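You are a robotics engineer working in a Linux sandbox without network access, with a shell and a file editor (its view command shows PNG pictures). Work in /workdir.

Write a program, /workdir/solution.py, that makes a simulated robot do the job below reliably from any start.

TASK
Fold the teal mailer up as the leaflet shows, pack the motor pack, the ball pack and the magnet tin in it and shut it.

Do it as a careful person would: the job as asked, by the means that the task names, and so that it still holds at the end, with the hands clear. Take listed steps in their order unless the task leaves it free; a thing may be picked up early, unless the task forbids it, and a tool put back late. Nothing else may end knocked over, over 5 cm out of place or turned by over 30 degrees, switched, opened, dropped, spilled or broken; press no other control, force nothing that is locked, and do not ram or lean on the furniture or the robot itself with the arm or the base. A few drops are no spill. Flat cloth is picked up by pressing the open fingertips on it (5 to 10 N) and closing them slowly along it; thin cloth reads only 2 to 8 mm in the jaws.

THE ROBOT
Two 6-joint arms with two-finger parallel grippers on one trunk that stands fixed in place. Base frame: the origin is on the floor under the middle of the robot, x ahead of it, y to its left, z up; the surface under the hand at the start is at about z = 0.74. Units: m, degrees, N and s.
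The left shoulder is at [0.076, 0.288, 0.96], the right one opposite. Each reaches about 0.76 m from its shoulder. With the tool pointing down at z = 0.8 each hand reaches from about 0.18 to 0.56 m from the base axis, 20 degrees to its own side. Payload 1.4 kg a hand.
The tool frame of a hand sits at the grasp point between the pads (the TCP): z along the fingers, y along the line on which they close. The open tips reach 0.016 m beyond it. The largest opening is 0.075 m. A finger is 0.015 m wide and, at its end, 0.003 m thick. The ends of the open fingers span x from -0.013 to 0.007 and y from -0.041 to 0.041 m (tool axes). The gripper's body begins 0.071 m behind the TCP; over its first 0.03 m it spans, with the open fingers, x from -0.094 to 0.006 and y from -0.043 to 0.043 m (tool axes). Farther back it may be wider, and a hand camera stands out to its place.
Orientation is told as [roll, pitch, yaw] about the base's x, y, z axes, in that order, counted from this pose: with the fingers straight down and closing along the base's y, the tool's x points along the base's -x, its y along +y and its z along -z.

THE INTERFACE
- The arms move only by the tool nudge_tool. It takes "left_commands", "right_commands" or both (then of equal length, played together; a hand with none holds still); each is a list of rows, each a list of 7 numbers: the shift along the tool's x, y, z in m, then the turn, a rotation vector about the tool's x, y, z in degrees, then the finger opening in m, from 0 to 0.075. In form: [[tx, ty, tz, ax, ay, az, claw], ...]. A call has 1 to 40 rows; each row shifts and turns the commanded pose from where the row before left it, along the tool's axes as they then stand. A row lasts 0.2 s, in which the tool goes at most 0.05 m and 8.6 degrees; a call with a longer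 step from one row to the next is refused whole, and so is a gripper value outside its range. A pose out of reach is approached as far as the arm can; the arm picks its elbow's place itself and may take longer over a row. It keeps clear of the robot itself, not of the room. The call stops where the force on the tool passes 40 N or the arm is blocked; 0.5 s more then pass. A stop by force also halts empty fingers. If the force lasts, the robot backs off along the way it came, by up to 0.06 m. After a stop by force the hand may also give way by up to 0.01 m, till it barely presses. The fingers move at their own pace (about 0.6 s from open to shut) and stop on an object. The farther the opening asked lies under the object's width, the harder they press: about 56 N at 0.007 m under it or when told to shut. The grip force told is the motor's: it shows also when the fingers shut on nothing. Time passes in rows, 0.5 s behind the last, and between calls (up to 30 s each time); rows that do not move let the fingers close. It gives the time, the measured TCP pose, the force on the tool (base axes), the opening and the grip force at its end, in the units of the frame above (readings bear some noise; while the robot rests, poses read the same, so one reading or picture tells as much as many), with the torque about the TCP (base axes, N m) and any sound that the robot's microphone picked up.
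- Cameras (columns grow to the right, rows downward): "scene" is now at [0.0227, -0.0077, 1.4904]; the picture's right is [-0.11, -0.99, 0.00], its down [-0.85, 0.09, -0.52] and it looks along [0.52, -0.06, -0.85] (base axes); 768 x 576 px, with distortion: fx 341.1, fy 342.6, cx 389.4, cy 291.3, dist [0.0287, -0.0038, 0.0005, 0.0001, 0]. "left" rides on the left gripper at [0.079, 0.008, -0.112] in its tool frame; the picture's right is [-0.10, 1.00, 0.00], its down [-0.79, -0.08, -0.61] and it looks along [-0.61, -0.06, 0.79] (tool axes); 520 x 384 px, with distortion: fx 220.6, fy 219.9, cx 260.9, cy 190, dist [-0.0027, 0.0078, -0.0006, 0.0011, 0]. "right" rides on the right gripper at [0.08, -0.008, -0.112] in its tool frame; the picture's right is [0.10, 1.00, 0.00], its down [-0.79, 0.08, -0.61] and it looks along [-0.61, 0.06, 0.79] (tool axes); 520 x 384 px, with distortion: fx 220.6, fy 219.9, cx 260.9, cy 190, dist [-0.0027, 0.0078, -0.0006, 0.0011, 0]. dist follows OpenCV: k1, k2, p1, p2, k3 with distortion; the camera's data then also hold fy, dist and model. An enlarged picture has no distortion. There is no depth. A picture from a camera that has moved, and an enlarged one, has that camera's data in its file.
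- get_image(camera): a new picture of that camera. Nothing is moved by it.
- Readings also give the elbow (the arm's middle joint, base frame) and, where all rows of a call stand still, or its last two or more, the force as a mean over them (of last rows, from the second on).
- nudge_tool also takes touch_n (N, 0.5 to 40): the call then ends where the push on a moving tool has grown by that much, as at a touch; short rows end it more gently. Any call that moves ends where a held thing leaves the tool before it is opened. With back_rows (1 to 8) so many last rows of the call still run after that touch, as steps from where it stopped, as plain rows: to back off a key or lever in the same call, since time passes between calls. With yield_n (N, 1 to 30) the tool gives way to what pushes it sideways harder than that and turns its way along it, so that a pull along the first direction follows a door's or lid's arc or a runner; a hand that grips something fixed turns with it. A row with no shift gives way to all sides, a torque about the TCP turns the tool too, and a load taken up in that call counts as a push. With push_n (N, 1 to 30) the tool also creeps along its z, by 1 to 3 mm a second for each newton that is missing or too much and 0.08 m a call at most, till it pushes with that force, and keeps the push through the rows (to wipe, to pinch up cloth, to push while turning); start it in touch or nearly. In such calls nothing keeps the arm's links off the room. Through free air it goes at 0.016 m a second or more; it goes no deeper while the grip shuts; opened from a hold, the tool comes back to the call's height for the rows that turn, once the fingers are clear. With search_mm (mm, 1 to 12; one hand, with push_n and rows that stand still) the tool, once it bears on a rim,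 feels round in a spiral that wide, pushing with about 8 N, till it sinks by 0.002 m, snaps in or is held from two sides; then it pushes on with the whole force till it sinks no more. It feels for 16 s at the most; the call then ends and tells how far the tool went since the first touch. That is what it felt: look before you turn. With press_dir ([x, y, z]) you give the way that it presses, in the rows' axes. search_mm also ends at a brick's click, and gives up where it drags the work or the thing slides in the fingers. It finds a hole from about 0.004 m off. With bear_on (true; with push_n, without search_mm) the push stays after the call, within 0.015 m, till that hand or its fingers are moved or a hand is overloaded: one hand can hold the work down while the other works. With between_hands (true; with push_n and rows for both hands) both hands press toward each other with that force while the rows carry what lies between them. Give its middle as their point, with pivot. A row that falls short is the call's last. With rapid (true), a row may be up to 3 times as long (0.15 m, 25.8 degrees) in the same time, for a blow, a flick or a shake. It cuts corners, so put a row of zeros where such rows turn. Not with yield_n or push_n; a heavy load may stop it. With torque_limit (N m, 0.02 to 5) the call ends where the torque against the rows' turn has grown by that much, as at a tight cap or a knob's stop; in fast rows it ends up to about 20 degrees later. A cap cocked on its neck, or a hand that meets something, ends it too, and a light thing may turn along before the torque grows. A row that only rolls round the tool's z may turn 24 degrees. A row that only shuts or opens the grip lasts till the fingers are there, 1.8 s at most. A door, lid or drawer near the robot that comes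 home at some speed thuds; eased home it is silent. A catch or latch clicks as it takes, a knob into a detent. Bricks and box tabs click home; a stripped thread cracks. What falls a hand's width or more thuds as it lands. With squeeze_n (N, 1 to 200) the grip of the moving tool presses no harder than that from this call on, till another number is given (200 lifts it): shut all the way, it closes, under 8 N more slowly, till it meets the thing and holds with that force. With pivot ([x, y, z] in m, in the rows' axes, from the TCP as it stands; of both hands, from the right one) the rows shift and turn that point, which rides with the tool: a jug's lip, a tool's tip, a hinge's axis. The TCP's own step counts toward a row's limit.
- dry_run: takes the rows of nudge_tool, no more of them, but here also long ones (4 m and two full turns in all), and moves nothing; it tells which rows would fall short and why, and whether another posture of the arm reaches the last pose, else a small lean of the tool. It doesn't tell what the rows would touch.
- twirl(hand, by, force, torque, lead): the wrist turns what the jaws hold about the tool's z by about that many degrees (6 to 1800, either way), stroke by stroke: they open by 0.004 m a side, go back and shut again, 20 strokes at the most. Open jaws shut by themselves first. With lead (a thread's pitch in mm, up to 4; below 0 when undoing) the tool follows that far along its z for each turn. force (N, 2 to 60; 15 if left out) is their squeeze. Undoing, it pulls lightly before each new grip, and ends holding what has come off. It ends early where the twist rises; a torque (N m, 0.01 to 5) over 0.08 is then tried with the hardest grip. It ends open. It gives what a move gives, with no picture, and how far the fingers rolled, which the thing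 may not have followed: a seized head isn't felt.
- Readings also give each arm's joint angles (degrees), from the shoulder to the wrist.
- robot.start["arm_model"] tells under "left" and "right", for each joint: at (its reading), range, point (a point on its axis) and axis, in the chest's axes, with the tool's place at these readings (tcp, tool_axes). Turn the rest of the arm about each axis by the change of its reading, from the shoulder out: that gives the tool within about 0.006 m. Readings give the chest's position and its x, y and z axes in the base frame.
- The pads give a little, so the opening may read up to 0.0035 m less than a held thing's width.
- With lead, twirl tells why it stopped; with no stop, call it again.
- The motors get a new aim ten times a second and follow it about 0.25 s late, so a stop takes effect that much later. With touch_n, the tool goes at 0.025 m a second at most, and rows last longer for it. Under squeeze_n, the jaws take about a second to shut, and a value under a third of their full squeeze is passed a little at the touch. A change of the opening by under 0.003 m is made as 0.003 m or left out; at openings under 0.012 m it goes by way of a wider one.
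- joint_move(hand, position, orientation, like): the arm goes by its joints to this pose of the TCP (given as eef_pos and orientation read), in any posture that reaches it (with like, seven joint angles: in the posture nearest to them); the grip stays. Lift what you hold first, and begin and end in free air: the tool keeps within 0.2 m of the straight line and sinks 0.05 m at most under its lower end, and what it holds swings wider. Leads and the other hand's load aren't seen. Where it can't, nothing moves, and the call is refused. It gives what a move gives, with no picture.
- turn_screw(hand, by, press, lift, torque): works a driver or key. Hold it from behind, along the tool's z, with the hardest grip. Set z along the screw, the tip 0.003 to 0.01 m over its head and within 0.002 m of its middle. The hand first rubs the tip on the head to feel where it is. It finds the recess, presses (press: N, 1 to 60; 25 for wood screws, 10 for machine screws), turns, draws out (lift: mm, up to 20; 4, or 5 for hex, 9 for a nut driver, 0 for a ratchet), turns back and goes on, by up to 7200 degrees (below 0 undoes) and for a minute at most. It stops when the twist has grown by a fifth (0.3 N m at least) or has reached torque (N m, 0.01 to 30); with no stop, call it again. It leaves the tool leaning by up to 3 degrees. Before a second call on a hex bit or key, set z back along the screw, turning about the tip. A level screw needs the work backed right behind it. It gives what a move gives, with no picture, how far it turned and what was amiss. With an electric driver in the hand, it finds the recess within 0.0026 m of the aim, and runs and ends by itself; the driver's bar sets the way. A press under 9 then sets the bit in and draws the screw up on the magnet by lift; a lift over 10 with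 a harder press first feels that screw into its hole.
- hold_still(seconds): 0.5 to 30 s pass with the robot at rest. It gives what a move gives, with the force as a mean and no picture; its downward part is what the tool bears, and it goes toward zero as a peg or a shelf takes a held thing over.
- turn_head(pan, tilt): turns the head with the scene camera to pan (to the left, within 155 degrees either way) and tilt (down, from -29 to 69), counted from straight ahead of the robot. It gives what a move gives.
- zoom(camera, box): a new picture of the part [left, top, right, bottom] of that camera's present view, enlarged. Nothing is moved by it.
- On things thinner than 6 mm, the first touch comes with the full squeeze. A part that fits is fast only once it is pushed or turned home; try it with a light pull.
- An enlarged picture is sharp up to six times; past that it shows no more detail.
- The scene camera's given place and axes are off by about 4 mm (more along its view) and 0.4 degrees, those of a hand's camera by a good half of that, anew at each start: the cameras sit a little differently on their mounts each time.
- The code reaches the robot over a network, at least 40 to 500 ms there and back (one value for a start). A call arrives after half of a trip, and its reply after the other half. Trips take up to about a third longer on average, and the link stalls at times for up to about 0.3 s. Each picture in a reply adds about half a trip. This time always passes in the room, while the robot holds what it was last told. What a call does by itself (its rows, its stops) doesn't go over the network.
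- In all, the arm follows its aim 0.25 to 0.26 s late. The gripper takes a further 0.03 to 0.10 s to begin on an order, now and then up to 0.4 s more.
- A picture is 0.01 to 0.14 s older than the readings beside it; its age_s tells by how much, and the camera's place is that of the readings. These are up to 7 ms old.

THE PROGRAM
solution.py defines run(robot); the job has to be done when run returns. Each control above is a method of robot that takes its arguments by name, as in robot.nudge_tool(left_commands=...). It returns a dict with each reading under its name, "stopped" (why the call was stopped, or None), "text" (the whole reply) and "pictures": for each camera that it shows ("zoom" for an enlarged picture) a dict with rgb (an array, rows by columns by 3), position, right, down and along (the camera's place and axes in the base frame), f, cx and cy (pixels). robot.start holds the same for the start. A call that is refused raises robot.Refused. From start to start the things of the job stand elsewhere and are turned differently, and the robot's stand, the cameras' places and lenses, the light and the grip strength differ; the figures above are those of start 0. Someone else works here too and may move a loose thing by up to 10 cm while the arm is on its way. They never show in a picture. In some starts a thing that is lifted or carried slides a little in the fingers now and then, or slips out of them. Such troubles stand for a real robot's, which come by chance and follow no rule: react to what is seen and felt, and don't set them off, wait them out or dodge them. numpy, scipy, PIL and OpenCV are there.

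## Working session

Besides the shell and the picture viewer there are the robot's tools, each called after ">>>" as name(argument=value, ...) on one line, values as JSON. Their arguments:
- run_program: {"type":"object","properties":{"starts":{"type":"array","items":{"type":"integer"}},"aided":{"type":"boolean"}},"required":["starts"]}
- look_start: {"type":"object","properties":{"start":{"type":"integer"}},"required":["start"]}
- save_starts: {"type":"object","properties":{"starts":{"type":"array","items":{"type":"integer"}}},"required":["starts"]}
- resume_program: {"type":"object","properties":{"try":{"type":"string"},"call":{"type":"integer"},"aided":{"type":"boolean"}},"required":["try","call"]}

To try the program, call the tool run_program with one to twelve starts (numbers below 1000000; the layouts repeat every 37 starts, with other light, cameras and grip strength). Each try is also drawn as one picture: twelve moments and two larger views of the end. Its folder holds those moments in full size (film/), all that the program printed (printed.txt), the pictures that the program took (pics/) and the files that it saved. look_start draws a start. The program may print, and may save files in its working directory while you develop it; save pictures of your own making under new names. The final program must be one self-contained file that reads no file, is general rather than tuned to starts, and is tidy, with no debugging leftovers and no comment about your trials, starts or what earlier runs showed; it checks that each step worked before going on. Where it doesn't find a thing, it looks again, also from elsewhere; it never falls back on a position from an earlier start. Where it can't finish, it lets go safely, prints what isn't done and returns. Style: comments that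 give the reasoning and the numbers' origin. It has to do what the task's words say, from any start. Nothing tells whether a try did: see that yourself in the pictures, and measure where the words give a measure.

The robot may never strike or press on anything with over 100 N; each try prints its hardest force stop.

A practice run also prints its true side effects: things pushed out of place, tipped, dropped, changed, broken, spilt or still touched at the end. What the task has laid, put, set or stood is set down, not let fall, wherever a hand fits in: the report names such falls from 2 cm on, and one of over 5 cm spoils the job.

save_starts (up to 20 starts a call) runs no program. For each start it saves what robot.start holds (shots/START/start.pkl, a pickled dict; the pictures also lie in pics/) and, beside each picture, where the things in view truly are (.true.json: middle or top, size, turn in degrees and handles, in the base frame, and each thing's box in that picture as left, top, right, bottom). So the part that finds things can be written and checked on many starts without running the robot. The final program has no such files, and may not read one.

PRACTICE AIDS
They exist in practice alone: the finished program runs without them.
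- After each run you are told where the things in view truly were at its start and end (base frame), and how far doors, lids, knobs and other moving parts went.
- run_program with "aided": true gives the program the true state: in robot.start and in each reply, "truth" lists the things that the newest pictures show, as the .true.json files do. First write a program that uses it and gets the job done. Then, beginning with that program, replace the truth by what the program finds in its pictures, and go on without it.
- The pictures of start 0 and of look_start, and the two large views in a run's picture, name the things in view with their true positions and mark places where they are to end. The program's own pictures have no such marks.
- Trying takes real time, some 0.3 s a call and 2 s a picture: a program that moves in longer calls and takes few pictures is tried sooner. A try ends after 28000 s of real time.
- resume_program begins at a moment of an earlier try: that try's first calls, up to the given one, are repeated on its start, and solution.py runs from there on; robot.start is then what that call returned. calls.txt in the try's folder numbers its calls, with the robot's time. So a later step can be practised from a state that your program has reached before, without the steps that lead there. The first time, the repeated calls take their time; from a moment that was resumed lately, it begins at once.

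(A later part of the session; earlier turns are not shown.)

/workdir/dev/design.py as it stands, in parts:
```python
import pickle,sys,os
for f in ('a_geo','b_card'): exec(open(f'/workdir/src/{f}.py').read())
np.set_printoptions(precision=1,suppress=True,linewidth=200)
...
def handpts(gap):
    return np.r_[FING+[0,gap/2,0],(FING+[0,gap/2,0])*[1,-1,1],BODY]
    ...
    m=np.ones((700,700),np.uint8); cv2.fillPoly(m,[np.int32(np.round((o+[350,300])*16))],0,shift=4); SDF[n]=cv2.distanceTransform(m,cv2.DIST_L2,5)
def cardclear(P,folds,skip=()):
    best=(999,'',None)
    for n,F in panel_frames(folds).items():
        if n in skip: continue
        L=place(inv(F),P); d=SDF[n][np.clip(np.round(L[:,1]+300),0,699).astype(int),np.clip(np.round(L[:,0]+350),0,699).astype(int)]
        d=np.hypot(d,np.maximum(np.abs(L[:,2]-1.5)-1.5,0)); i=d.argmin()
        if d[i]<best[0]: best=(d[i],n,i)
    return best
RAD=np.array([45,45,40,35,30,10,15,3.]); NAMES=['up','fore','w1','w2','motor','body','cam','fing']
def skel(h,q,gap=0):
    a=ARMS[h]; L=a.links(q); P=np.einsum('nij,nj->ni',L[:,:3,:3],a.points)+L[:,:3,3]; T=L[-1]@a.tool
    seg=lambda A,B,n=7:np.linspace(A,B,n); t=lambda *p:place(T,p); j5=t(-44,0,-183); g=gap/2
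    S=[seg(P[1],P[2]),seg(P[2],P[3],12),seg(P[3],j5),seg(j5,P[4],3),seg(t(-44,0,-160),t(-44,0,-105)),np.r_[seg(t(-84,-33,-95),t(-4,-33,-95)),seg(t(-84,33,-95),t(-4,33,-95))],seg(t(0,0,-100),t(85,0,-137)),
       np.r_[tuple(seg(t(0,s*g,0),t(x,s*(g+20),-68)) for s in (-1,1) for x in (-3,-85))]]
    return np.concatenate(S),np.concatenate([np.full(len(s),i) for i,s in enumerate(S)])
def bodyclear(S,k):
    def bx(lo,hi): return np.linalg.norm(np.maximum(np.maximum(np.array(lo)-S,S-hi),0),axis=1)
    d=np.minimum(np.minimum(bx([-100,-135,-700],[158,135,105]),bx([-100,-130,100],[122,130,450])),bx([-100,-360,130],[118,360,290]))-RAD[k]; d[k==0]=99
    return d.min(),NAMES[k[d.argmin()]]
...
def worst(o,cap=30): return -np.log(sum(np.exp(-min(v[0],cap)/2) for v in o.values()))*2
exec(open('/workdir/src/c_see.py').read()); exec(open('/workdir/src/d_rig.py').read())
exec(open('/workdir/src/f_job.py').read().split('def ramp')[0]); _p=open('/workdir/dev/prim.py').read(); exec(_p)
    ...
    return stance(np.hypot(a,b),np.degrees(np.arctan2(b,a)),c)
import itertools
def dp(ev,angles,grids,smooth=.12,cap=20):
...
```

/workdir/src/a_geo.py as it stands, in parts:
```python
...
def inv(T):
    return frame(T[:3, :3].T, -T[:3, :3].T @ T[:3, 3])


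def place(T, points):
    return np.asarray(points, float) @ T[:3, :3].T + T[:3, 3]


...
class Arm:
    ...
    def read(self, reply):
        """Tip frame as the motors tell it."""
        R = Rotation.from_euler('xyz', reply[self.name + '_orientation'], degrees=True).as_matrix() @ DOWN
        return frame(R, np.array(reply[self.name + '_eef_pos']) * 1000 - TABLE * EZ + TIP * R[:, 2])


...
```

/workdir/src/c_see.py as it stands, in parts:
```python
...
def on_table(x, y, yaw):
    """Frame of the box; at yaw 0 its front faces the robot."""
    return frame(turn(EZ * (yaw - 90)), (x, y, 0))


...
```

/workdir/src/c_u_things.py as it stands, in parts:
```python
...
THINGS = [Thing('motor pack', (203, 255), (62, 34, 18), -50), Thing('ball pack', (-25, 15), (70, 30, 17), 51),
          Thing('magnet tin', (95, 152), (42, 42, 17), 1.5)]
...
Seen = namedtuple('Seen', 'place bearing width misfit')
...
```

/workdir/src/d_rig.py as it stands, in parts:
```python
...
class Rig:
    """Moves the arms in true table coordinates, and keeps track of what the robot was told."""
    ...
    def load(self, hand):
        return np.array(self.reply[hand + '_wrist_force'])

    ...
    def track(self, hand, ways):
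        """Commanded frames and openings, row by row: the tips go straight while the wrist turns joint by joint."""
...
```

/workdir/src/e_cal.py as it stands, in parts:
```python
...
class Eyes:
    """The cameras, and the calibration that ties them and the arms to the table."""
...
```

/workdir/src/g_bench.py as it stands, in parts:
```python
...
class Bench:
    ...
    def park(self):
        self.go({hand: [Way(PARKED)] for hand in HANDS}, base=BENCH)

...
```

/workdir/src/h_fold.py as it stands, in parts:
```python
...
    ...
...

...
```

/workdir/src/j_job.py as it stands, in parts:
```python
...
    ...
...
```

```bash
        spreads = {name: 1. if name.endswith(('top', 'inner')) else 4. for name in self.loose()}
        fits = []
        for reaches in ((16, 12, 8, 5), ())[:1 + bool(unsure)]:   # either the place or the angles are settled first
            pose, folds = edges.fit(box, self.folds, spreads, reaches)
            for name, (low, high) in unsure.items():
                folds[name] = edges.scan(pose, folds, name, low, high)
            pose, folds = edges.fit(pose, folds, spreads, (8, 6, 4, 2, 2))
            found, due = edges.support(pose, folds)
            fits.append((found - .5 * max(due, 100), pose, folds))
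        return max(fits, key=lambda fit: fit[0])

    def look(self, unsure={}):
        """Measures the box's place and its folds; the hands may hide part of it."""
        edges = Edges(self.eyes.close_up(self.card_points(), 25))
        score, box, folds = self.fitted(edges, self.box, unsure)
        if score < 0:
            raise Trouble('the mailer is not as it was expected')
        self.box, self.folds = box, folds
        return edges

    def look_anew(self):
        """With the hands parked: finds the box wherever it is, with any crease at any angle."""
        view = self.eyes.whole('scene')
        for _ in range(2):   # the silhouette of what stands up changes with the place
            x, y, yaw = table_pose(self.box)
            self.box, _ = find_card(view, self.folds, (x, y), np.arange(yaw - 45, yaw + 46, 3))
        self.look({name: (-40 if 'ear' in name else -6, 112) for name in self.loose()})

    def press_on(self, R, point):
        """The left hand's open fingertips hold the blank down, with as much force as the arm gives steadily."""
        if self.presser:
            return
        T = at(R, (*point, CARD), CORNER)
        self.presser = 'left'
        self.go({'left': [Way(frame(p=120 * EZ) @ T, 20)] + pressing(T, 10, 20)})
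        T = frame(p=-self.rig.FLEX * self.rig.felt('left')[2] * EZ) @ self.own('left', self.rig.where('left'))
        self.go({'left': ramp(T, 20, -12 * EZ, -19 * EZ)})

    def hold_front(self, hand, target=None):
        """That hand pinches the front wall, takes the box to the target, and presses it on the table."""
        if self.holder != hand:
            self.let_go()
            self.look()
            T = panel_frames(self.folds)['front'] @ FRONT_GRIP
            self.holder = hand
            self.go({hand: [withdrawn(Way(T, 24), 60), Way(T, 24, pace=15), Way(T, 0)]})
            if not 1 < self.rig.opening(hand) < 6:
                raise Trouble('the front wall is not between the fingers')
            if target is not None:
                self.box = target
                self.go({hand: [Way(frame(p=.5 * EZ) @ panel_frames(self.folds)['front'] @ FRONT_GRIP, pace=8)]})
            self.folds['front'] = 90.
            T = panel_frames(self.folds)['front'] @ FRONT_GRIP
            self.go({hand: [Way(T)] + ramp(T, 0, 0 * EZ, -12 * EZ)})
            self.look()

    def let_go(self):
        """Ends whatever hold there is, and takes that hand aside."""
        if self.presser:
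            goal = self.rig.goal[self.presser]
            self.rig.move({self.presser: lifting(goal.T, -goal.force[2], goal.gap, 120)})
            self.idle(self.presser)
        if self.holder:
            self.rig.move({self.holder: [Way(self.rig.where(self.holder))]})
            self.rig.jaws(self.holder, 24)
            self.rig.move({self.holder: [withdrawn(self.rig.goal[self.holder], 60)]})
            self.idle(self.holder)
        self.presser = self.holder = None

    def clear_hands(self):
        """Backs both hands out of whatever they were at, and parks them."""
        self.presser = self.holder = None
        for hand in HANDS:
            squeezing = self.rig.reply[hand + '_grasp_force'] > 1 and self.rig.opening(hand) > 1
            gap = min(self.rig.opening(hand) + 18 * squeezing, 75)
            self.rig.adopt(hand, self.rig.goal[hand].gap, anew=False)
            self.rig.jaws(hand, gap)
            T = self.own(hand, self.rig.goal[hand].T)
            if T[0, 3] < 260 or T[2, 3] < 120:
                out = withdrawn(Way(T, gap), 80 if T[2, 3] < 170 else 30)
                x, y, z = out.T[:3, 3]
                self.go({hand: [out, Way(frame(T[:3, :3], (max(x, 240), y, max(z, 110))), gap)]})
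        self.park()
        for hand in HANDS:
            self.rig.jump(hand, self.rig.goal[hand].T)
E
cat > src/h_fold.py <<'E'


STAND = on_table(385, 0, 0)   # where both arms reach all round the standing box
UPRIGHT = 85.                 # a wall, ear or wing must rest at this angle at least, or the next flap jams on it


class Folder(Bench):
    """The folds. A crease that is held at an angle creeps, in about ten seconds, to a rest at 0.6 of that angle:
    what is to rest at 90 degrees has to be held at 150."""

    def flat_place(self):
        """Where the blank is to lie: its tuck clear of what stands behind, its front edge clear of the table's."""
        x = min(368., self.far_limit - 278 - 8)
        if -8 < x - 117 - self.table_edge < 14:
            x = self.table_edge + 117 - 8 if self.table_edge > 230 else self.table_edge + 117 + 14
        return on_table(x, 0, 0)

    def drag(self):
        """Slides the flat blank to its place under two fingertips that press on its side flaps."""
        start, end = table_pose(self.box), table_pose(self.flat_place())
        count = int(max(np.linalg.norm((end - start)[:2]) / 12, abs(end - start)[2] / 3)) + 2
        boxes = [on_table(*pose) for pose in np.linspace(start, end, count)]
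        axes = {hand: Way(frame(stance(22, 345, 330))).seen_from(BENCH, hand == 'left').T[:3, :3] for hand in HANDS}
        spots = {hand: [place(box, (SIDE[hand] * 135, 0, CARD)) for box in boxes] for hand in HANDS}
        self.rig.move({hand: [Way(at(axes[hand], spots[hand][0] + 90 * EZ))] for hand in HANDS})
        self.rig.move({hand: pressing(at(axes[hand], spots[hand][0], CORNER), 10) for hand in HANDS})
        aims = {hand: self.rig.where(hand)[:3, 3] + spots[hand][-1] - spots[hand][0] for hand in HANDS}
        self.rig.move({hand: [Way(at(axes[hand], b, CORNER), force=-10 * EZ + 4 * unit(b - a + 1e-9))
                              for a, b in zip(spots[hand], spots[hand][1:])] for hand in HANDS})
        for _ in range(2):   # the soft wrists trail; the tips stick to the card and so tell what is missing
            lags = {hand: (aims[hand] - self.rig.where(hand)[:3, 3]) * [1, 1, 0] for hand in HANDS}
            if 2 < max(map(np.linalg.norm, lags.values())) < 30:
                self.rig.move({hand: [self.rig.goal[hand].shifted(lags[hand], pace=5)] for hand in HANDS})
        self.rig.move({hand: lifting(at(axes[hand], spots[hand][-1], CORNER), 10, high=90) for hand in HANDS})
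        self.park()
        self.find_flat()

    def raise_bottom(self):
        """No finger gets under the flat card. So the back wall is held down, and all that lies before it is raised
        by its front edge, as a long lever; this creases the back wall and brings the front one within reach."""
        self.press_on(turn(-EX * 14) @ stance(30, 0, 0), (-15, 98))
        overhangs = place(self.box, front_edge({}))[0] < self.table_edge - 4
        if not overhangs and front_edge(self.folds)[2] < 9:
            self.catch_edge()
        else:
            self.lift_edge(18 if overhangs else min(18, front_edge(self.folds)[2] - 2))

    def catch_edge(self):
        """A fingertip pushes on the cut edge with 8 N, just off the table, and lifts it a little by friction."""
        R, corner = stance(35, 0, 0), (6, -thickness(0), 0)
        T = at(R, front_edge({}), corner)
        self.go({'right': [Way(frame(p=z * EZ - 4 * EY) @ T, pace=pace) for z, pace in ((100, 35), (40, 35), (5, 20), (-.5, 3))]})
        level = place(self.own('right', self.rig.where('right')), corner)[2] - self.rig.FLEX * self.rig.felt('right')[2]
        T = frame(p=level * EZ) @ T
        self.go({'right': ramp(T, 0, 0 * EY, 8 * EY) + [Way(frame(p=z * EZ) @ T, force=8 * EY) for z in np.linspace(0, .8, 6)]})

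        def lifted(a):
            push, lift = 8 * (cosd(a) * EY - sind(a) * EZ), 2.3 * min(a / 6, 1) * (sind(a) * EY + cosd(a) * EZ)
            return Way(at(R, front_edge({'bottom': a}) + (level + .8) * EZ, corner), force=push + lift)

        self.go({'right': [lifted(a) for a in (.3, .6, 1, 1.5, 2, 3, 4, 6, 8, 10, 12, 14, 16, 18, 20, 22, 24)]})
        self.rig.rest(7)
        down = [Way(lifted(a).T, force=push * EY) for a, push in ((20, 5), (16, 2), (12, 0))]
        self.go({'right': down + [down[-1].shifted(-15 * EY), down[-1].shifted((90, -15, 60))]})
        self.look({'bottom': (0, 30)})

    def lift_edge(self, overlap):
        """The side of a finger, reaching so far below the edge, carries it up and over to 98 degrees."""
        R, depth = turn(EX * 6) @ stance(35, 0, 0), overlap / cosd(35)
        first = np.degrees(np.arcsin(front_edge(self.folds)[2] / 171))

        def on_edge(a, push=0.):
            return Way(at(R, front_edge({'bottom': a}), (6, -thickness(depth), -depth)), force=push * EY + .8 * cosd(a) * (push > 0) * EZ)

        start = on_edge(first).shifted(-12 * EY)
        self.go({'right': [start.shifted(100 * EZ), start.shifted(25 * EZ), start.shifted(0 * EZ, 10), Way(on_edge(first).T, force=4 * EY, pace=4)]})
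        angles = np.r_[np.arange(first, first + 12, 2), np.arange(first + 12, 96, 5), 98]
        self.go({'right': [on_edge(a, np.interp(a, [15, 60, 90], [5, 2.6, 2.2])) for a in angles]})
        self.rig.rest(13)
        self.go({'right': [on_edge(a) for a in np.arange(90, 44, -5)] + [on_edge(45).shifted(by) for by in ((0, -20, 0), (60, -20, 50))]})
        self.idle('right')
        self.folds['bottom'] = 55.
        self.look({'bottom': (0, 80)})

    def fold_front(self):
        """Pinches the raised front wall and sets the bottom down again, against which the wall is then folded."""
        self.let_go()
        self.look()
        raised, grip = self.folds['bottom'], pinch((45, -82), 132)
        near = np.clip(place(self.box, (0, 278, 0))[0] + 25 - self.far_limit, 0, 20)   # the tuck must not catch behind

        def holding(bottom, front, force=0., back=0., gap=0.):
            return Way(frame(p=-back * EY) @ panel_frames({'bottom': bottom, 'front': front})['front'] @ grip, gap, -force * EZ, pace=15)

        first = self.folds['front']
        self.go({'right': [withdrawn(holding(raised, first, gap=30), 70), holding(raised, first, gap=30), holding(raised, first)]})
        if not 1 < self.rig.opening('right') < 6:
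            raise Trouble('the front wall is not between the fingers')
        self.folds.update(bottom=0., back=raised - 3, front=75.)
        self.go({'right': [holding(raised, first, back=near)]
                 + [holding(bottom, front, 4 * min(front / 20, 1), near) for bottom, front in through([(raised, first), (0, 90)], 13)]
                 + [holding(0, front, 7, back) for front, back in through([(90, near), (128, 0)], 8)]})
        self.rig.rest(12)
        self.go({'right': [holding(0, front, 2) for front in np.linspace(128, 78, 8)]})
        self.rig.jaws('right', 30)
        self.go({'right': [withdrawn(holding(0, 78, gap=30), 70)]})
        self.idle('right')
        self.look({'back': (0, 80), 'front': (0, 100)})

    def overbend(self, wall):
        """From 128 degrees on a wall's ears bear on the side flaps; pressed hard, they swing out and let it go on."""
        self.go({'right': [wall_way(wall, a, 54, np.interp(a, [128, 135, 140, 150], [280, 480, 630, 800]), drag=.7) for a in range(130, 151, 2)]})
        self.rig.rest(12)

    def stand_back(self):
        """Pushes the back wall over by the tuck, slides down the lid to the wall itself, and presses that."""
        self.press_on(stance(35, 0, 0), (192, 30))
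        first = self.folds['back']

        def by_tuck(a, torque):
            up = np.clip((a - 50) / 40, 0, 1)   # while the tuck lies low, the finger's side takes its edge
            return wall_way('back', a, 224 - 22 * up, torque, 22 * (1 - up))

        start = by_tuck(first, 0).shifted(12 * EY)
        self.go({'right': [Way(frame(start.T[:3, :3], (200, start.T[1, 3] - 40, start.T[2, 3] + 45))), start.shifted(35 * EZ), start]
                 + [by_tuck(a, min(280, 10 * (a - first))) for a in np.linspace(first, 122, 15)]})
        self.rig.rest(4)
        self.go({'right': [wall_way('back', a, r, 260, drag=.6) for a, r in through([(122, 202), (128, 54)], 15)]})
        self.overbend('back')
        self.go({'right': [wall_way('back', a, r, np.interp(a, [122, 140, 146], [0, 150, 400])) for a, r in through([(146, 54), (122, 200)], 12)]
                 + [wall_way('back', a, 200, 0) for a in np.linspace(115, 80, 6)]
                 + [wall_way('back', 80, 200, 0).shifted(by) for by in ((30, 0, 50), (180, -60, 50))]})
        self.idle('right')
        self.folds.update({'back': 92., 'left back ear': -27., 'right back ear': -27.})
        self.look({'back': (50, 105), 'left back ear': (-45, 10), 'right back ear': (-45, 10)})

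    def stand_front(self):
        self.press_on(stance(35, 0, 0), (192, 30))
        first = self.folds['front']
        start = wall_way('front', first - 10, 54, 0)
        self.go({'right': [start.shifted(60 * EZ), start] + [wall_way('front', a, 54, 4.6 * (a - first), drag=np.interp(a, [80, 110], [0, .7]))
                                                             for a in np.linspace(first, 126, 12)]})
        self.overbend('front')
        self.go({'right': [wall_way('front', a, 54, 3 * max(a - 90, 0)) for a in np.linspace(146, 78, 14)]
                 + [wall_way('front', 78, 54, 0).shifted(60 * EZ)]})
        self.idle('right')
        self.folds.update({'front': 89., 'left front ear': -15., 'right front ear': -15.})
        self.look({'front': (60, 105), 'left front ear': (-45, 10), 'right front ear': (-45, 10)})

    def swing(self, hand, flap, stances, point, force, first, last, seconds):
        """Pushes an ear or a wing round to the angle last, holds it there, and lets it spring back."""
        folds = self.folds_for(hand)

        def way(a, push, clear=0.):
            return pushing(folds, 'right ' + flap, a, keyed(stances, a), point, push, clear)

        start, back = way(first, 0, 11), .5 * last - 5
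        self.go({hand: [withdrawn(start, 70), start]
                 + [way(a, force * np.interp(a - first, [0, 12, 146], [.2, 1, .85])) for a in np.linspace(first, last, int((last - first) / 8))]})
        self.rig.rest(seconds)
        self.go({hand: [way(a, push) for a, push in through([(last, .75 * force), (back, 0)], 7)] + [withdrawn(way(back, 0), 90)]})
        self.folds[f'{hand} {flap}'] = .62 * last
        self.look({f'{hand} {flap}': (-40, 110)})

    def fold_ear(self, hand, wall):
        self.hold_front(OTHER[hand], STAND)
        first, point = self.folds[f'{hand} {wall} ear'], (131, 80 if wall == 'back' else -80)
        if wall == 'back' and first < 40:
            self.swing(hand, 'back ear', EAR_STANCES['behind'], point, 2.6, first, 105, 5)
        else:
            self.swing(hand, wall + ' ear', EAR_STANCES[wall], point, 2.6, first - 15 * (first > 40), 147, 9)

    def fold_side(self, hand):
        """The holder tips the box so that a finger gets under the side flap. That finger rolls the flap over the
        ears; then the jaws squeeze the double wall and push its tabs down into their slots."""
        other = OTHER[hand]
        self.hold_front(other, STAND)
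        held = panel_frames(self.folds)['front'] @ FRONT_GRIP
        held[:2, 3] = self.own(other, self.rig.where(other))[:2, 3]
        pivot = 100. if other in self.latched else 229.
        tipped = hinge(EY, pivot * EX, np.degrees(38 / (229 + pivot))) @ held   # lifts the flap's end by 38 mm
        R = keyed(SIDE_STANCES, 0)
        self.go({other: [Way(held), Way(tipped, pace=5)], hand: [Way(frame(R, (250, -6, 90)))]})
        self.go({hand: [Way(frame(R, (245, -6, 8))), Way(frame(R, (213, -6, 4)), pace=12)]})
        self.go({other: [Way(held, pace=5)] + ramp(held, 0, 0 * EZ, -12 * EZ)})
        self.go({hand: [side_way(a) for a in np.r_[np.arange(22, 91, 8.5), np.arange(100, 181, 10), np.arange(187, 230, 7)]]})
        self.go({hand: [astride(*key) for key in ((37, 30), (33, 22), (30, 18), (26, 18))]})
        self.go({hand: [Way(astride(10, 18).T, 0, pace=2)]})
        closed = self.rig.opening(hand) < 14   # three layers of card; more means that the flap has jammed
        if closed:
            self.go({hand: [Way(astride(10, 18).T, 0)] * 5}, squeeze_n=10)   # a light grip lets the inner wall slide down
            self.go({hand: [Way(astride(10, 10).T, 0, -10 * EZ, pace=2)]}, squeeze_n=10)
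        self.go({hand: [Way(astride(10, 14).T, max(26, self.rig.opening(hand) + 12))]}, squeeze_n=200)
        self.rig.move({hand: [withdrawn(self.rig.goal[hand], 80)]})
        self.idle(hand)
        self.folds.update({f'{hand} outer': 90., f'{hand} top': 80., f'{hand} inner': 99., f'{hand} front ear': 90., f'{hand} back ear': 90.})
        self.look({f'{hand} {name}': (0, 110) for name in ('outer', 'top', 'inner')} if not closed else {f'{hand} outer': (0, 110)})
        if self.folds[hand + ' outer'] > 86 and closed:
            self.latched.add(hand)

    def fold_wing(self, hand):
        self.hold_front(OTHER[hand], STAND)
        first = self.folds[hand + ' wing']
        self.swing(hand, 'wing', [(0, 40, -32, 0)], (126, 176), 4, first - 10 * (first > 20), 149, 9)
        self.idle(hand)

    def crease_tuck(self):
        """Softens the tuck's crease in a pinch, so that one fingertip can bend it later."""
        self.hold_front('right', STAND)
        back, lid, first = (self.folds[name] for name in ('back', 'lid', 'tuck'))

        def holding(give, tuck, gap=0., push=0.):
            T = panel_frames({'back': back, 'lid': lid - give, 'tuck': tuck})['tuck'] @ pinch((40, 246), 230, -1)
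            return Way(T, gap, push * EY, pace=8)

        self.go({'left': [withdrawn(holding(0, first, 30), 70), holding(0, first, 30), holding(0, first)]})
        if not 1 < self.rig.opening('left') < 6:
            raise Trouble('the tuck is not between the fingers')
        self.go({'left': [holding(a / 9, a, 0, min(a / 15, 1) * (3 + a / 45)) for a in np.linspace(first, 84, 14)]})
        self.rig.rest(8)
        self.go({'left': [holding(0, 50)]})
        self.rig.jaws('left', 30)
        self.go({'left': [withdrawn(holding(0, 50, 30), 70)]})
        self.idle('left')
        self.folds['tuck'] = 48.
        self.look({'tuck': (0, 80)})

    def shut(self):
        """The jaws keep the tuck bent well under the lid while they roll the lid down, till the tuck's edge is behind
        the front wall. Then the front finger lets go and the rear one presses the lid home."""
        self.let_go()
        self.look()
        bent, first = 113., self.folds['tuck']
        gap, lean = corner_grip(bent)
        start = corner_way(0, first, 56, lean + 10)
        self.go({'right': [start.shifted((30, 0, 40)), start.shifted(8 * EZ), start]
                 + [corner_way(lid, tuck, 56, lean + 10, push) for lid, tuck, push in through([(0, first, 0), (7, 75, 2.6), (6, 95, 4.2), (0, bent, 5.5)], 15)]})
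        self.go({'right': [corner_way(10, bent, gap, lean + 10, 5, 3)]})
        self.rig.rest(3)
        self.go({'right': [corner_way(lid, bent, gap, lean + lid, 4, 3.5) for lid in np.linspace(13, 64, 20)]})
        self.go({'right': [corner_way(lid, bent, gap + 3, tilt, 0, 3, True) for lid, tilt in through([(64, lean + 64), (68, 15), (76, 5)], 10)]})
        self.press_lid(76)

    def press_lid(self, first):
        self.go({'right': [corner_way(lid, 90, 56, 0, 0, push, True) for lid, push in through([(first, 3), (88, 4), (91, 7)], 10)]})
        self.rig.rest(10)
        last = corner_way(90, 90, 56, 0, about_lid=True)
        self.go({'right': [last, last.shifted(8 * EZ, 3), last.shifted(70 * EZ)]})
        self.idle('right')
        self.rig.rest(5)
        self.folds.update(lid=90., tuck=88.)
        self.look()
E
cat > src/i_pack.py <<'E'


LEAN = 32.   # toward the robot while a thing is set into the box, or the wrist would land on the upright lid


class Packer(Folder):
    """Finds, moves and packs the things."""

    def __init__(self, robot):
        super().__init__(robot)
        self.seen = {}        # where the things lie that are not yet packed
        self.packed = set()

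    def find_things(self):
        """With the hands parked: each thing is found in the whole picture, and then measured in a close-up."""
        whole = self.eyes.whole('scene')
        self.seen, self.packed = {}, set()
        for thing in THINGS:
            seen = find_thing(whole, thing)
            if seen is not None:
                around = np.array([(*(seen.place + by), 0) for by in (-60, 60)])
                seen = find_thing(self.eyes.close_up(around), thing)
            if seen is None:
                raise Trouble(f'the {thing.name} is not to be seen')
            if self.latched and (np.abs(place(inv(self.box), (*seen.place, 0))[:2]) < (88, 52)).all():
                self.packed.add(thing)
            else:
                self.seen[thing] = seen

    def room(self, point):
        """How far a point of the table stays from what the blank and the hands sweep while it is folded."""
        if len(self.latched) == 2:
            return np.linalg.norm(np.maximum(np.abs(place(inv(self.box), (*point, 0))[:2]) - (100, 56), 0))
        here, flat = table_pose(self.box), table_pose(self.flat_place())
        boxes = [on_table(*pose) for pose in np.linspace(here, flat, 6)]
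        swept = [place(box, FLAT_RIM[:, 0]) for box in boxes]
        swept += [place(STAND, [(x, y, 0) for x in range(-290, 291, 10) for y in range(-70, 61, 10)])]
        return np.linalg.norm(np.concatenate(swept)[:, :2] - point, axis=1).min()

    def in_the_way(self):
        return [thing for thing, seen in self.seen.items() if self.room(seen.place) < thing.size[0] / 2 + 10]

    def ease(self, hand, T, thing):
        """How well that hand can work at T: the least of its joints' margins (degrees) and its clearances (mm)."""
        blocks = ROBOT + [(frame(p=(*seen.place, 0)), (-30, -30, 0), (30, 30, 12)) for other, seen in self.seen.items() if other != thing]
        if self.latched:
            blocks += [(self.box, (-100, -56, 0), (100, 56, 65)), (self.box, (-142, 45, 0), (142, 65, 232))]
        ease = clearance(T, blocks)
        return ease if ease < 0 else min(ease, self.rig.comfort(hand, T), self.rig.comfort(hand, frame(p=70 * EZ) @ T))

    @staticmethod
    def grasp(point, bearing, lean):
        """Fingers across a thing whose length lies along that bearing of the table, their tips 3 mm off the table."""
        T = at(stance(lean, bearing, bearing), (0, 0, 3), CORNER)
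        T[:2, 3] = point
        return T

    def best_grasp(self, thing, seen, leans):
        """The ease, the hand, the bearing and the lean of the best grasp."""
        bearings = range(0, 360, 20) if is_round(thing) else (seen.bearing, seen.bearing + 180)
        hands = [hand for hand in HANDS if SIDE[hand] * seen.place[1] < 60]
        return max((min(self.ease(hand, self.grasp(seen.place, bearing, lean), thing), 25), hand, bearing, lean)
                   for hand in hands for bearing in bearings for lean in leans)

    def pick(self, thing, hand, bearing, lean):
        """Takes a thing, after a look from close by: it may have been moved while the arm was on its way."""
        seen = self.seen[thing]
        T, gap = self.grasp(seen.place, bearing, lean), seen.width + 26
        self.rig.move({hand: [Way(frame(p=z * EZ) @ T, gap) for z in (130, 60)]})
        now = find_thing(self.eyes.whole(hand), thing)
        if now is None or np.linalg.norm(now.place - seen.place) > 12 or (abs(sind(now.bearing - seen.bearing)) > .25 and not is_round(thing)):
            raise Trouble(f'the {thing.name} is not where it was')
        T = self.grasp((seen.place + now.place) / 2, bearing, lean)
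        self.rig.move({hand: [Way(frame(p=25 * EZ) @ T, gap), Way(T, gap, pace=10)]})
        self.rig.jaws(hand, 0, 25)   # firm enough for 100 g, and harmless to card
        if abs(self.rig.opening(hand) - seen.width) > 5:
            raise Trouble(f'the {thing.name} is not between the fingers')
        del self.seen[thing]
        return T

    def set_down(self, hand, ways, T):
        """Carries the held thing along the ways and lowers it till it bears; the fingers open just enough."""
        self.rig.move({hand: ways + [Way(frame(p=z * EZ) @ T, pace=pace) for z, pace in ((10, 15), (-1, 4))]}, carrying=True)
        gap = self.rig.opening(hand) + 8
        if gap < 20:
            raise Trouble('the thing has slipped out of the fingers')
        self.rig.jaws(hand, gap)
        return gap

    def move_aside(self, thing):
        """Lays a thing where it is out of the way, and so that it can be taken for packing."""
        seen = self.seen[thing]
        options = []
        spots = [np.array([x, y * np.sign(seen.place[1])]) for x in np.arange(self.table_edge + 70, 570, 30) for y in range(200, 450, 30)]
        for spot in sorted(spots, key=lambda spot: np.linalg.norm(spot - seen.place)):
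            if self.room(spot) < 70 or any(np.linalg.norm(spot - other.place) < 100 for t, other in self.seen.items() if t != thing):
                continue
            for lean in (LEAN, 16, 0):
                ease, hand, bearing, _ = self.best_grasp(thing, seen, [lean])
                for new in (180 - 15 * SIDE[hand] * k for k in (0, 2, -1)):
                    ends = (self.ease(hand, self.grasp(spot, new, end), thing) for end in (lean, LEAN))
                    options.append((min(ease, *ends), hand, bearing, lean, tuple(spot), new))
            if max(options)[0] > 12:
                break
        if not options or max(options)[0] < 2:
            raise Trouble(f'the {thing.name} cannot be reached')
        _, hand, bearing, lean, spot, new = max(options)
        start, end = self.pick(thing, hand, bearing, lean), self.grasp(spot, new, lean)
        gap = self.set_down(hand, [Way(frame(p=28 * EZ) @ T, pace=pace) for T, pace in ((start, 8), (end, 20))], end)
        self.rig.move({hand: [Way(frame(p=z * EZ) @ end, gap, pace=pace) for z, pace in ((25, 10), (110, 35))]})
        self.park()
        self.find_things()

    def pack(self, thing):
        ease, hand, bearing, _ = self.best_grasp(thing, self.seen[thing], [LEAN])
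        if ease < 6:
            return self.move_aside(thing)
        start = self.pick(thing, hand, bearing, LEAN)
        # Next to a side wall the hand rolls inward, as the fingers are thick at the height of the wall's top.
        roll = -8 * thing.slot / 50
        T = frame(turn(EY * roll), (thing.slot, 0, CARD + abs(roll) * .3)) @ self.grasp((0, 0), 270, LEAN)
        beside = [Way(frame(p=(SIDE[hand] * x - thing.slot, -8, z)) @ T, pace=25) for x, z in ((215, 28), (170, 85))]
        above = Way(frame(p=(-thing.slot * .15, -4, 80)) @ T, pace=20)
        ways = [Way(frame(p=28 * EZ) @ start, pace=8)] + [way.seen_from(self.box) for way in beside + [above]]
        gap = self.set_down(hand, ways, self.box @ T)
        out = [Way(frame(p=(-thing.slot * .05, 0, 25)) @ T, gap, pace=10), Way(above.T, gap).shifted((0, -6, 30))]
        self.rig.move({hand: [way.seen_from(self.box) for way in out]})
        self.park()
        self.look()
        self.find_things()
E
cat > src/j_job.py <<'E'


class Job(Packer):
    def next_step(self):
        """What the state of the work calls for: its name, how often it may be tried, a method and its arguments."""
        folds = self.folds
        if folds['back'] < 20:
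            if folds['bottom'] < 3 and not self.presser:
                if self.in_the_way():
                    return 'clear the table', 8, self.move_aside, self.in_the_way()[0]
                shift, turned = apart(self.box, self.flat_place())
                if shift > 7 or turned > 2:
                    return 'lay the mailer straight', 6, self.drag
            if folds['bottom'] < 35:
                return 'raise the bottom', 8, self.raise_bottom
            return 'fold the front wall', 3, self.fold_front
        if not self.latched:
            if folds['back'] < UPRIGHT:
                return 'stand the back wall up', 3, self.stand_back
            if folds['front'] < UPRIGHT:
                return 'stand the front wall up', 3, self.stand_front
        for hand in ('right', 'left'):
            for wall in ('back', 'front'):
                if hand not in self.latched and folds[f'{hand} {wall} ear'] < UPRIGHT:
                    return f'fold the {hand} {wall} ear in', 5, self.fold_ear, hand, wall
        for hand in HANDS:
            if hand not in self.latched:
                return f'fold the {hand} side', 3, self.fold_side, hand
        if folds['lid'] < 20:
            if self.holder and not self.packed:
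                return 'find the things', 3, self.survey
            for thing in THINGS:
                if thing not in self.packed:
                    return f'pack the {thing.name}', 6, self.pack, thing
        for hand in ('right', 'left'):
            if folds[hand + ' wing'] < UPRIGHT:
                return f'fold the {hand} wing in', 3, self.fold_wing, hand
        if folds['tuck'] < 38:
            return 'crease the tuck', 3, self.crease_tuck
        if folds['lid'] < 86:
            return 'shut the lid', 3, self.shut
        return None

    def survey(self):
        self.let_go()
        self.park()
        self.look()
        self.find_things()

    def recover(self):
        """After a step that went wrong nothing is taken for granted."""
        self.clear_hands()
        if self.folds['back'] < 20 and self.folds['bottom'] < 3:
            self.find_flat()
        self.look_anew()
        if self.folds['lid'] < 20:
            self.find_things()

    def work(self):
        tries = Counter()
        while (step := self.next_step()) is not None:
            name, limit, method, *arguments = step
            tries[name] += 1
            if tries[name] > limit:
                raise Trouble(f'could not {name}')
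            try:
                method(*arguments)
            except Trouble as trouble:
                print(f'{name}: {trouble}')
                self.recover()
E
python3 - <<'E'
p='/workdir/src/d_rig.py'; s=open(p).read()
a=s.index('    def adopt'); b=s.index('    def reach')
s=s[:a]+'''    def adopt(self, hand, gap, anew=True):
        """Goes on from where the hand is; after a stop the robot, too, aims anew at that."""
        self.posture[hand], self.goal[hand] = self.joints(hand), Way(self.where(hand), gap)
        if anew:
            self.sent[hand] = self.arms[hand].read(self.reply)

'''+s[b:]
open(p,'w').write(s)
p='/workdir/src/e_cal.py'; s=open(p).read()
s=s.replace('''    def close_up(self, points):
        """The part of the scene camera's view that holds these points, enlarged."""''','''    def close_up(self, points, margin=25):
        """The part of the scene camera's view that holds these points and a margin (mm), enlarged."""''')
s=s.replace("np.clip((np.ptp(u, axis=0) / size).max() / 2 + .015, 1 / 12, .5)","np.clip(((np.ptp(u, axis=0) / 2 + .45 * margin) / size).max(), 1 / 12, .5)")
open(p,'w').write(s)
E
sed -i 's/self.eyes.close_up(self.card_points(), 25)/self.eyes.close_up(self.card_points())/' src/g_bench.py
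cat > dev/dev.py <<'E'


# ---------------------------------------------------------------- development harness
import pickle,zlib,base64,traceback,time,sys
np.set_printoptions(precision=1,suppress=True,linewidth=220)
SHORT={'bottom':'R','front':'F','back':'B','lid':'LID','tuck':'TK'}
for _s in ('left','right'):
    for _n,_k in (('front ear','FE'),('back ear','BE'),('wing','W'),('outer','O'),('top','T'),('inner','I')): SHORT[f'{_s} {_n}']=_s[0].upper()+_k
def _nm(n): return n[12:].replace('wall top','top').replace(' wall','').replace('lid wing','wing').replace(' flap','')
LOG=open('log.txt','w',buffering=1)
def log(*a): print(*a,file=LOG)
class Spy:
    def __init__(s,robot): s._r=robot; s.start=robot.start; s.n=0; s.ang={}; s.tb=None; s.items={}; s.fresh=set(); s.eat(robot.start); s.pic=0
    def eat(s,r):
        s.fresh=set()
        for t in r.get('truth',[]):
            if t['name']=='teal mailer': s.tb=(np.array(t['centre'])*1000,t['yaw']+90,t['tilt']); s.fresh.add('box')
            elif 'now' in t: s.ang[_nm(t['name'])]=t['now']; s.fresh.add(_nm(t['name']))
            elif 'centre' in t: s.items[t['name']]=t
    def __getattr__(s,k):
        f=getattr(s._r,k)
        if not callable(f) or k=='Refused': return f
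        def g(*a,**kw):
            s.n+=1; r=f(*a,**kw)
            if k in('zoom','get_image'): s.eat(r)
            extra=[l for l in r['text'].split('\n') if not l.startswith(('time_s','left_','right_','chest','head')) and l.strip() and 'joints allow' not in l and not l.startswith('stops so far')]
            if k not in('zoom','get_image') and extra: log('   !!',s.n,' '.join(extra)[:200])
            return r
        return g
_move=Rig.move
def _logged(rig,plans,**o):
    try: _move(rig,plans,**o)
    finally:
        s=DEV[0]; f=sys._getframe(1)
        while f.f_code.co_name in('go','jaws','idle','park','<dictcomp>') : f=f.f_back
        t='     %s:%d #%d'%(f.f_code.co_name,f.f_lineno,rig.robot.n)
        for h in plans:
            T=s.own(h,rig.where(h)); G=s.own(h,rig.goal[h].T); F=s.box[:3,:3].T@rig.felt(h)*([-1,1,1] if h=='left' else 1)
            t+=' | %s %s e%s f%s'%(h[0],T[:3,3].round().astype(int),T[:3,3]-G[:3,3],F.round().astype(int))
            if rig.goal[h].gap>0 or rig.opening(h)>1: t+=' g%.1f'%rig.opening(h)
        log(re.sub(r'\[ +','[',re.sub(r'(?<=\S)  +',' ',t)))
Rig.move=_logged; DEV=[None]
class Dev(Job):
    def report(s,tag):
        spy=s.rig.robot; t='  ~%s #%d box %s'%(tag,spy.n,table_pose(s.box))
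        if 'box' in spy.fresh: t+=' true-est %s tilt %s'%(np.r_[spy.tb[0][:2],spy.tb[1]]-table_pose(s.box),spy.tb[2])
        tr=dict(spy.ang); fresh=set(spy.fresh)
        if s.folds['back']<20 and 'back' in fresh: tr['bottom']=tr['back']; tr['back']=0; fresh.add('bottom')
        for n in SHORT:
            if n in s.loose() and (abs(s.folds[n])>2.5 or abs(tr.get(n,0))>2.5 and n in fresh):
                t+=' %s %.0f'%(SHORT[n],s.folds[n])+('(%.0f!)'%tr[n] if n in fresh and abs(tr[n]-s.folds[n])>3.5 else '')
        log(re.sub(r'\[ +','[',re.sub(r'(?<=\S)  +',' ',t)))
    def look(s,*a,**k):
        try: e=super().look(*a,**k)
        except Trouble: s.report('LOOKFAIL'); raise
        s.report('%d/%d'%e.support(s.box,s.folds)); return e
    def find_flat(s): super().find_flat(); s.report('flat')
    def calibrate(s): z=super().calibrate(); log('cal',z,'table',s.table_edge,s.far_limit)
    def find_things(s):
        super().find_things(); log('  things',' | '.join('%s %s %.0f m%.1f'%(t.name[:4],v.place.round(),v.bearing,v.misfit)+('' if t.name not in s.rig.robot.items else ' d%s'%(np.array(s.rig.robot.items[t.name]['centre'][:2])*1000-v.place).round()) for t,v in s.seen.items()),'packed',[(t.name[:4],place(inv(s.box),np.array(s.rig.robot.items[t.name]['centre'])*1000-[0,0,740]).round() if t.name in s.rig.robot.items else '') for t in s.packed])
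    def recover(s): log('RECOVER',traceback.format_exc().strip().split('\n')[-1]); super().recover()
    def next_step(s):
        step=super().next_step(); log('STEP',step and step[0],'#%d'%s.rig.robot.n,'t=%.0f'%s.rig.reply['time_s']); s.save('s%03d'%s.rig.robot.n)
        if step and STOP and re.search(STOP,step[0]): return None
        return step
    def save(s,name):
        spy=s.rig.robot; st=dict(rig={k:v for k,v in s.rig.__dict__.items() if k not in('robot','reply')},reply={k:v for k,v in s.rig.reply.items() if k!='pictures'},
            job={k:v for k,v in s.__dict__.items() if k not in('rig','eyes')},scene={**s.eyes.scene.lens,'rgb':None},err=s.eyes.scene_error,spy=(spy.n,spy.ang,spy.tb,spy.items),blanks=s.eyes.blanks,
            sightings=[({**v.__dict__,'rgb':None,'lens':None},*r) for v,*r in s.eyes.sightings])
        st['rig']['arms']={h:a.__dict__ for h,a in s.rig.arms.items()}; st['rig']['goal']={h:g.__dict__ for h,g in s.rig.goal.items()}
        st['job']['seen']={t.name:tuple(v) for t,v in s.seen.items()}; st['job']['packed']=[t.name for t in s.packed]
        open(name+'.state','wb').write(base64.b64encode(zlib.compress(pickle.dumps(st))))
    @classmethod
    def load(c,spy,blob):
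        st=pickle.loads(zlib.decompress(base64.b64decode(blob))); s=c.__new__(c); s.__dict__.update(st['job'])
        def mk(k,d): o=k.__new__(k); o.__dict__.update(d); return o
        N={t.name:t for t in THINGS}; s.seen={N[k]:Seen(*v) for k,v in s.seen.items()}; s.packed={N[k] for k in s.packed}
        s.rig=mk(Rig,st['rig']); s.rig.robot=spy; s.rig.reply=st['reply']
        s.rig.arms={h:mk(Arm,d) for h,d in s.rig.arms.items()}; s.rig.goal={h:mk(Way,d) for h,d in s.rig.goal.items()}
        s.eyes=mk(Eyes,dict(rig=s.rig,robot=spy,scene=View({**st['scene'],'rgb':np.zeros((576,768,3),np.uint8)}),scene_error=st['err'],sightings=[(mk(View,v),*r) for v,*r in st['sightings']],blanks=st['blanks']))
        spy.n,spy.ang,spy.tb,spy.items=st['spy']; return s
def run(robot):
    spy=Spy(robot); s=DEV[0]=Dev.load(spy,STATE) if STATE else Dev(spy); t=time.time()
    try:
        if not STATE: s.calibrate(); s.find_things()
        s.work(); print('DONE')
    except Exception: log(traceback.format_exc()); print(traceback.format_exc()[-300:])
    log('END #%d real %.0f s'%(spy.n,time.time()-t))
E
cat > mk <<'E'
#!/bin/bash
# mk [state file or -] [regex of the step to stop before]
cd /workdir; { cat src/[a-y]_*.py dev/dev.py; if [ -n "$1" ] && [ "$1" != - ]; then echo "STATE='$(cat $1)'"; else echo "STATE=None"; fi; echo "STOP='$2'"; } > solution.py; python3 -c "import ast;ast.parse(open('/workdir/solution.py').read())"
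E
rm dev/x*.py dev/e[0-9].py dev/h.py dev/kin.py dev/vis.py dev/prim.py; ./mk; ls src
```

```text
a_geo.py
b_card.py
c_see.py
c_track.py
c_u_things.py
d_rig.py
e_cal.py
f_ways.py
g_bench.py
h_fold.py
i_pack.py
j_job.py
```

```bash
cd /workdir; python3 - <<'E'
s=open('dev/design.py').read()
s=s.replace("for f in ('a_geo','b_card'): exec(open(f'/workdir/src/{f}.py').read())","import glob\nfor f in sorted(glob.glob('/workdir/src/[a-y]_*.py')): exec(open(f).read())")
a=s.index("exec(open('/workdir/src/c_see.py')"); b=s.index('import itertools'); s=s[:a]+"lv=leaning\n"+s[b:]
s=s.replace("def cardclear(P,folds,skip=()):","def cardclear(P,folds,skip=()):").replace("NAMES=['up'","PARTS=['up'").replace("NAMES[","PARTS[")
open('dev/design.py','w').write(s)
E
cat > dev/dry.py <<'E'
"""Runs the program on a perfect kinematic robot with faked perception: reach errors, body clearances, low parts."""
import sys,json,traceback
exec(open('/workdir/dev/design.py').read())
TABLE_X={0:302,1:292,2:200,3:250,4:306,5:198,6:204,7:190,8:246,9:252,10:294,11:298,12:202,13:294,14:302,15:184,16:244,17:254,18:250,19:198}
log=[]; LOW=[]
def move(rig,plans,carrying=False,**o):
    f=sys._getframe(1)
    while f.f_code.co_name in('go','jaws','idle','park','set_down'): f=f.f_back
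    line='%s:%d'%(f.f_code.co_name,f.f_lineno)
    for h,ways in plans.items():
        for w in ways:
            try: t=rig.track(h,[w])
            except Trouble: log.append('%s %s UNREACH %s'%(line,h,w.T[:3,3].round())); raise
            q=rig.posture[h]; lim=rig.arms[h].limits; m=np.minimum(q-lim[:,0],lim[:,1]-q); b=bodyclear(*skel(h,q,w.gap))
            if m.min()<5 or b[0]<5 or q[2]>160: log.append('%s %s J%d %.0f q%s body %.0f %s'%(line,h,m.argmin()+1,m.min(),q.round().astype(int),*b))
            if not line.startswith(('pick','pack','move_aside')):
                P=place(w.T,handpts(w.gap)); LOW.append(P[P[:,2]<24])
            if carrying: J.carried=w.T
Rig.move=move; Rig.rest=lambda s,t=.5:None; Rig.where=lambda s,h:s.goal[h].T; Rig.felt=lambda s,h:s.goal[h].force
Rig.opening=lambda s,h:max(s.goal[h].gap,J.width) if h in s.goal else 75
class Dry(Job):
    width=2.2
    def look(s,unsure={}): pass
    def find_flat(s): s.box=s.flat_place()
    def catch_edge(s): super().catch_edge(); s.folds['bottom']=7
    def pick(s,thing,*a): s.width=s.seen[thing].width; s.now=thing; s.old=s.seen[thing]; print('   pick',thing.name,s.old.place.round(),*a) if V else 0; return super().pick(thing,*a)
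    def find_things(s):
        if s.width>3:
            T=s.carried; s.width=2.2
            if s.latched and abs(T[1,3])<100: s.packed.add(s.now)
            else: s.seen[s.now]=Seen(T[:2,3],np.degrees(np.arctan2(T[1,0],T[0,0]))%180,s.old.width,0); s.moves.append('%s%s'%(s.now.name[:2],T[:2,3].round().astype(int)))
    def recover(s): log.append('TROUBLE '+traceback.format_exc().strip().split('\n')[-1]); raise StopIteration
find_thing=lambda v,t:J.seen[t]; Eyes.whole=lambda s,c:None
V=len(sys.argv)==2; seen={}
for i in map(int,sys.argv[1:] or range(20)):
    class Fake: start=pickle.load(open(f'/workdir/shots/{i}/start.pkl','rb'))
    J=Dry(Fake()); th={}; J.moves=[]
    for c in ('left','right','scene'): th.update({t['name']:t for t in json.load(open(f'/workdir/shots/{i}/pics/000_{c}.true.json'))['things']})
    m=th['teal mailer']; J.box=on_table(m['centre'][0]*1000,m['centre'][1]*1000,m['yaw']+90); J.table_edge=TABLE_X[i]; J.far_limit=TABLE_X[i]+435
    J.seen={t:Seen(np.array(th[t.name]['centre'][:2])*1000,th[t.name]['yaw']%180,t.size[1],0) for t in THINGS if t.name in th}
    J.packed={t for t in THINGS if t.name not in th}
    log.clear(); J.park()
    try: J.work()
    except StopIteration: pass
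    except Trouble as e: log.append('FAIL %s'%e)
    print(i,'x_c %.0f'%J.flat_place()[0,3],*J.moves,*[l for l in log if l.startswith(('TROUBLE','FAIL'))])
    for l in log: seen.setdefault(tuple(l.split()[:3]),[]).append((i,l))
for k,v in seen.items():
    if k[0] not in('TROUBLE','FAIL'): print(len(v),sorted({i for i,_ in v}),v[len(v)//2][1])
P=place(inv(STAND),np.concatenate(LOW)); P=P[np.abs(P[:,0])>225]; print('low parts beyond the flaps',np.abs(P[:,0]).max(),P[:,1].min(),P[:,1].max())
E
time python3 dev/dry.py 19 4 2>&1 | tail -30
```

```text
Traceback (most recent call last):
  File "/workdir/dev/dry.py", line 37, in <module>
    J=Dry(Fake()); th={}; J.moves=[]
  File "<string>", line 10, in __init__
  File "<string>", line 12, in __init__
  File "<string>", line 34, in __init__
  File "<string>", line 60, in adopt
  File "/workdir/dev/dry.py", line 19, in <lambda>
    Rig.move=move; Rig.rest=lambda s,t=.5:None; Rig.where=lambda s,h:s.goal[h].T; Rig.felt=lambda s,h:s.goal[h].force
                                                                     ~~~~~~^^^
KeyError: 'left'
real	0m0.541s
user	0m0.585s
sys	0m0.077s
```

```bash
cd /workdir; sed -i 's/Rig.where=lambda s,h:s.goal\[h\].T;/Rig.where=lambda s,h:s.goal[h].T if h in s.goal else s.arms[h].read(s.reply);/' dev/dry.py; time python3 dev/dry.py 2>&1 | tail -50
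```

```text
1 x_c 368 mo[482 350] TROUBLE Trouble: the left hand cannot reach [467. -20. 126.]
shut the lid: the right hand cannot reach [438. -35. 234.]
2 x_c 349 ma[ 360 -380] TROUBLE Trouble: the right hand cannot reach [438. -35. 234.]
shut the lid: the right hand cannot reach [438. -35. 234.]
3 x_c 359 mo[410 380] ba[530 260] TROUBLE Trouble: the right hand cannot reach [438. -35. 234.]
raise the bottom: the left hand cannot reach [467. -20. 126.]
4 x_c 368 mo[526 320] TROUBLE Trouble: the left hand cannot reach [467. -20. 126.]
shut the lid: the right hand cannot reach [438. -35. 234.]
5 x_c 347 mo[358 380] ba[508 350] TROUBLE Trouble: the right hand cannot reach [438. -35. 234.]
shut the lid: the right hand cannot reach [438. -35. 234.]
6 x_c 353 mo[364 380] ba[514 320] TROUBLE Trouble: the right hand cannot reach [438. -35. 234.]
shut the lid: the right hand cannot reach [438. -35. 234.]
7 x_c 339 mo[350 380] ba[470 380] TROUBLE Trouble: the right hand cannot reach [438. -35. 234.]
shut the lid: the right hand cannot reach [438. -35. 234.]
8 x_c 355 mo[376 380] TROUBLE Trouble: the right hand cannot reach [438. -35. 234.]
pack the ball pack: the left hand cannot reach [513. 239. 136.]
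9 x_c 361 mo[352 380] TROUBLE Trouble: the left hand cannot reach [513. 239. 136.]
raise the bottom: the left hand cannot reach [467. -20. 126.]
10 x_c 368 mo[484 350] TROUBLE Trouble: the left hand cannot reach [467. -20. 126.]
raise the bottom: the left hand cannot reach [467. -20. 126.]
11 x_c 368 mo[488 350] TROUBLE Trouble: the left hand cannot reach [467. -20. 126.]
shut the lid: the right hand cannot reach [438. -35. 234.]
12 x_c 351 ba[542 260] TROUBLE Trouble: the right hand cannot reach [438. -35. 234.]
lay the mailer straight: the right hand cannot reach [562. -36.  93.]
13 x_c 368 TROUBLE Trouble: the right hand cannot reach [562. -36.  93.]
raise the bottom: the left hand cannot reach [467. -20. 126.]
14 x_c 368 mo[492 350] TROUBLE Trouble: the left hand cannot reach [467. -20. 126.]
shut the lid: the right hand cannot reach [438. -35. 234.]
15 x_c 333 ma[ 374 -380] mo[374 290] TROUBLE Trouble: the right hand cannot reach [438. -35. 234.]
shut the lid: the right hand cannot reach [438. -35. 234.]
16 x_c 353 mo[404 380] ma[ 524 -290] TROUBLE Trouble: the right hand cannot reach [438. -35. 234.]
fold the front wall: the left hand cannot reach [462. -20. 127.]
17 x_c 363 TROUBLE Trouble: the left hand cannot reach [462. -20. 127.]
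shut the lid: the right hand cannot reach [438. -35. 234.]
18 x_c 359 ma[ 530 -260] TROUBLE Trouble: the right hand cannot reach [438. -35. 234.]
shut the lid: the right hand cannot reach [438. -35. 234.]
19 x_c 347 mo[358 380] ba[538 260] TROUBLE Trouble: the right hand cannot reach [438. -35. 234.]
6 [0, 1, 4, 10, 11, 14] press_on:113 left UNREACH [467. -20. 126.]
48 [2, 3, 5, 6, 7, 8, 9, 12, 15, 16, 17, 18, 19] lift_edge:76 right J3 28 q[ 56  19 147 -19  75 -32] body -0 fore
67 [2, 5, 6, 7, 8, 12, 15, 16, 19] lift_edge:78 right J3 30 q[ 54  20 145 -18  75 -33] body 4 fore
16 [2, 5, 7, 15, 19] fold_front:100 right J3 16 q[ 50  -7 159 -25  84 -51] body -7 fore
11 [2, 3, 5, 6, 7, 8, 12, 15, 16, 18, 19] shut:236 right UNREACH [438. -35. 234.]
2 [7, 15] catch_edge:64 right J3 27 q[ 55  10 148  -7  71 -30] body 1 fore
2 [9, 17] press_on:113 left J4 1 q[ 31  71  17  87  58 -54] body 99 up
1 [9] let_go:139 left J4 4 q[ 31  68  23  84  58 -54] body 99 up
1 [9] pick:69 left UNREACH [513. 239. 136.]
1 [13] drag:25 right UNREACH [562. -36.  93.]
1 [15] fold_front:96 right J3 15 q[ 44 -30 160  -2  79 -55] body 7 fore
1 [17] let_go:139 left UNREACH [462. -20. 127.]
low parts beyond the flaps 307.9116144872009 -105.85973732596051 164.56112647857128
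real	0m47.613s
user	0m47.723s
sys	0m0.124s
```

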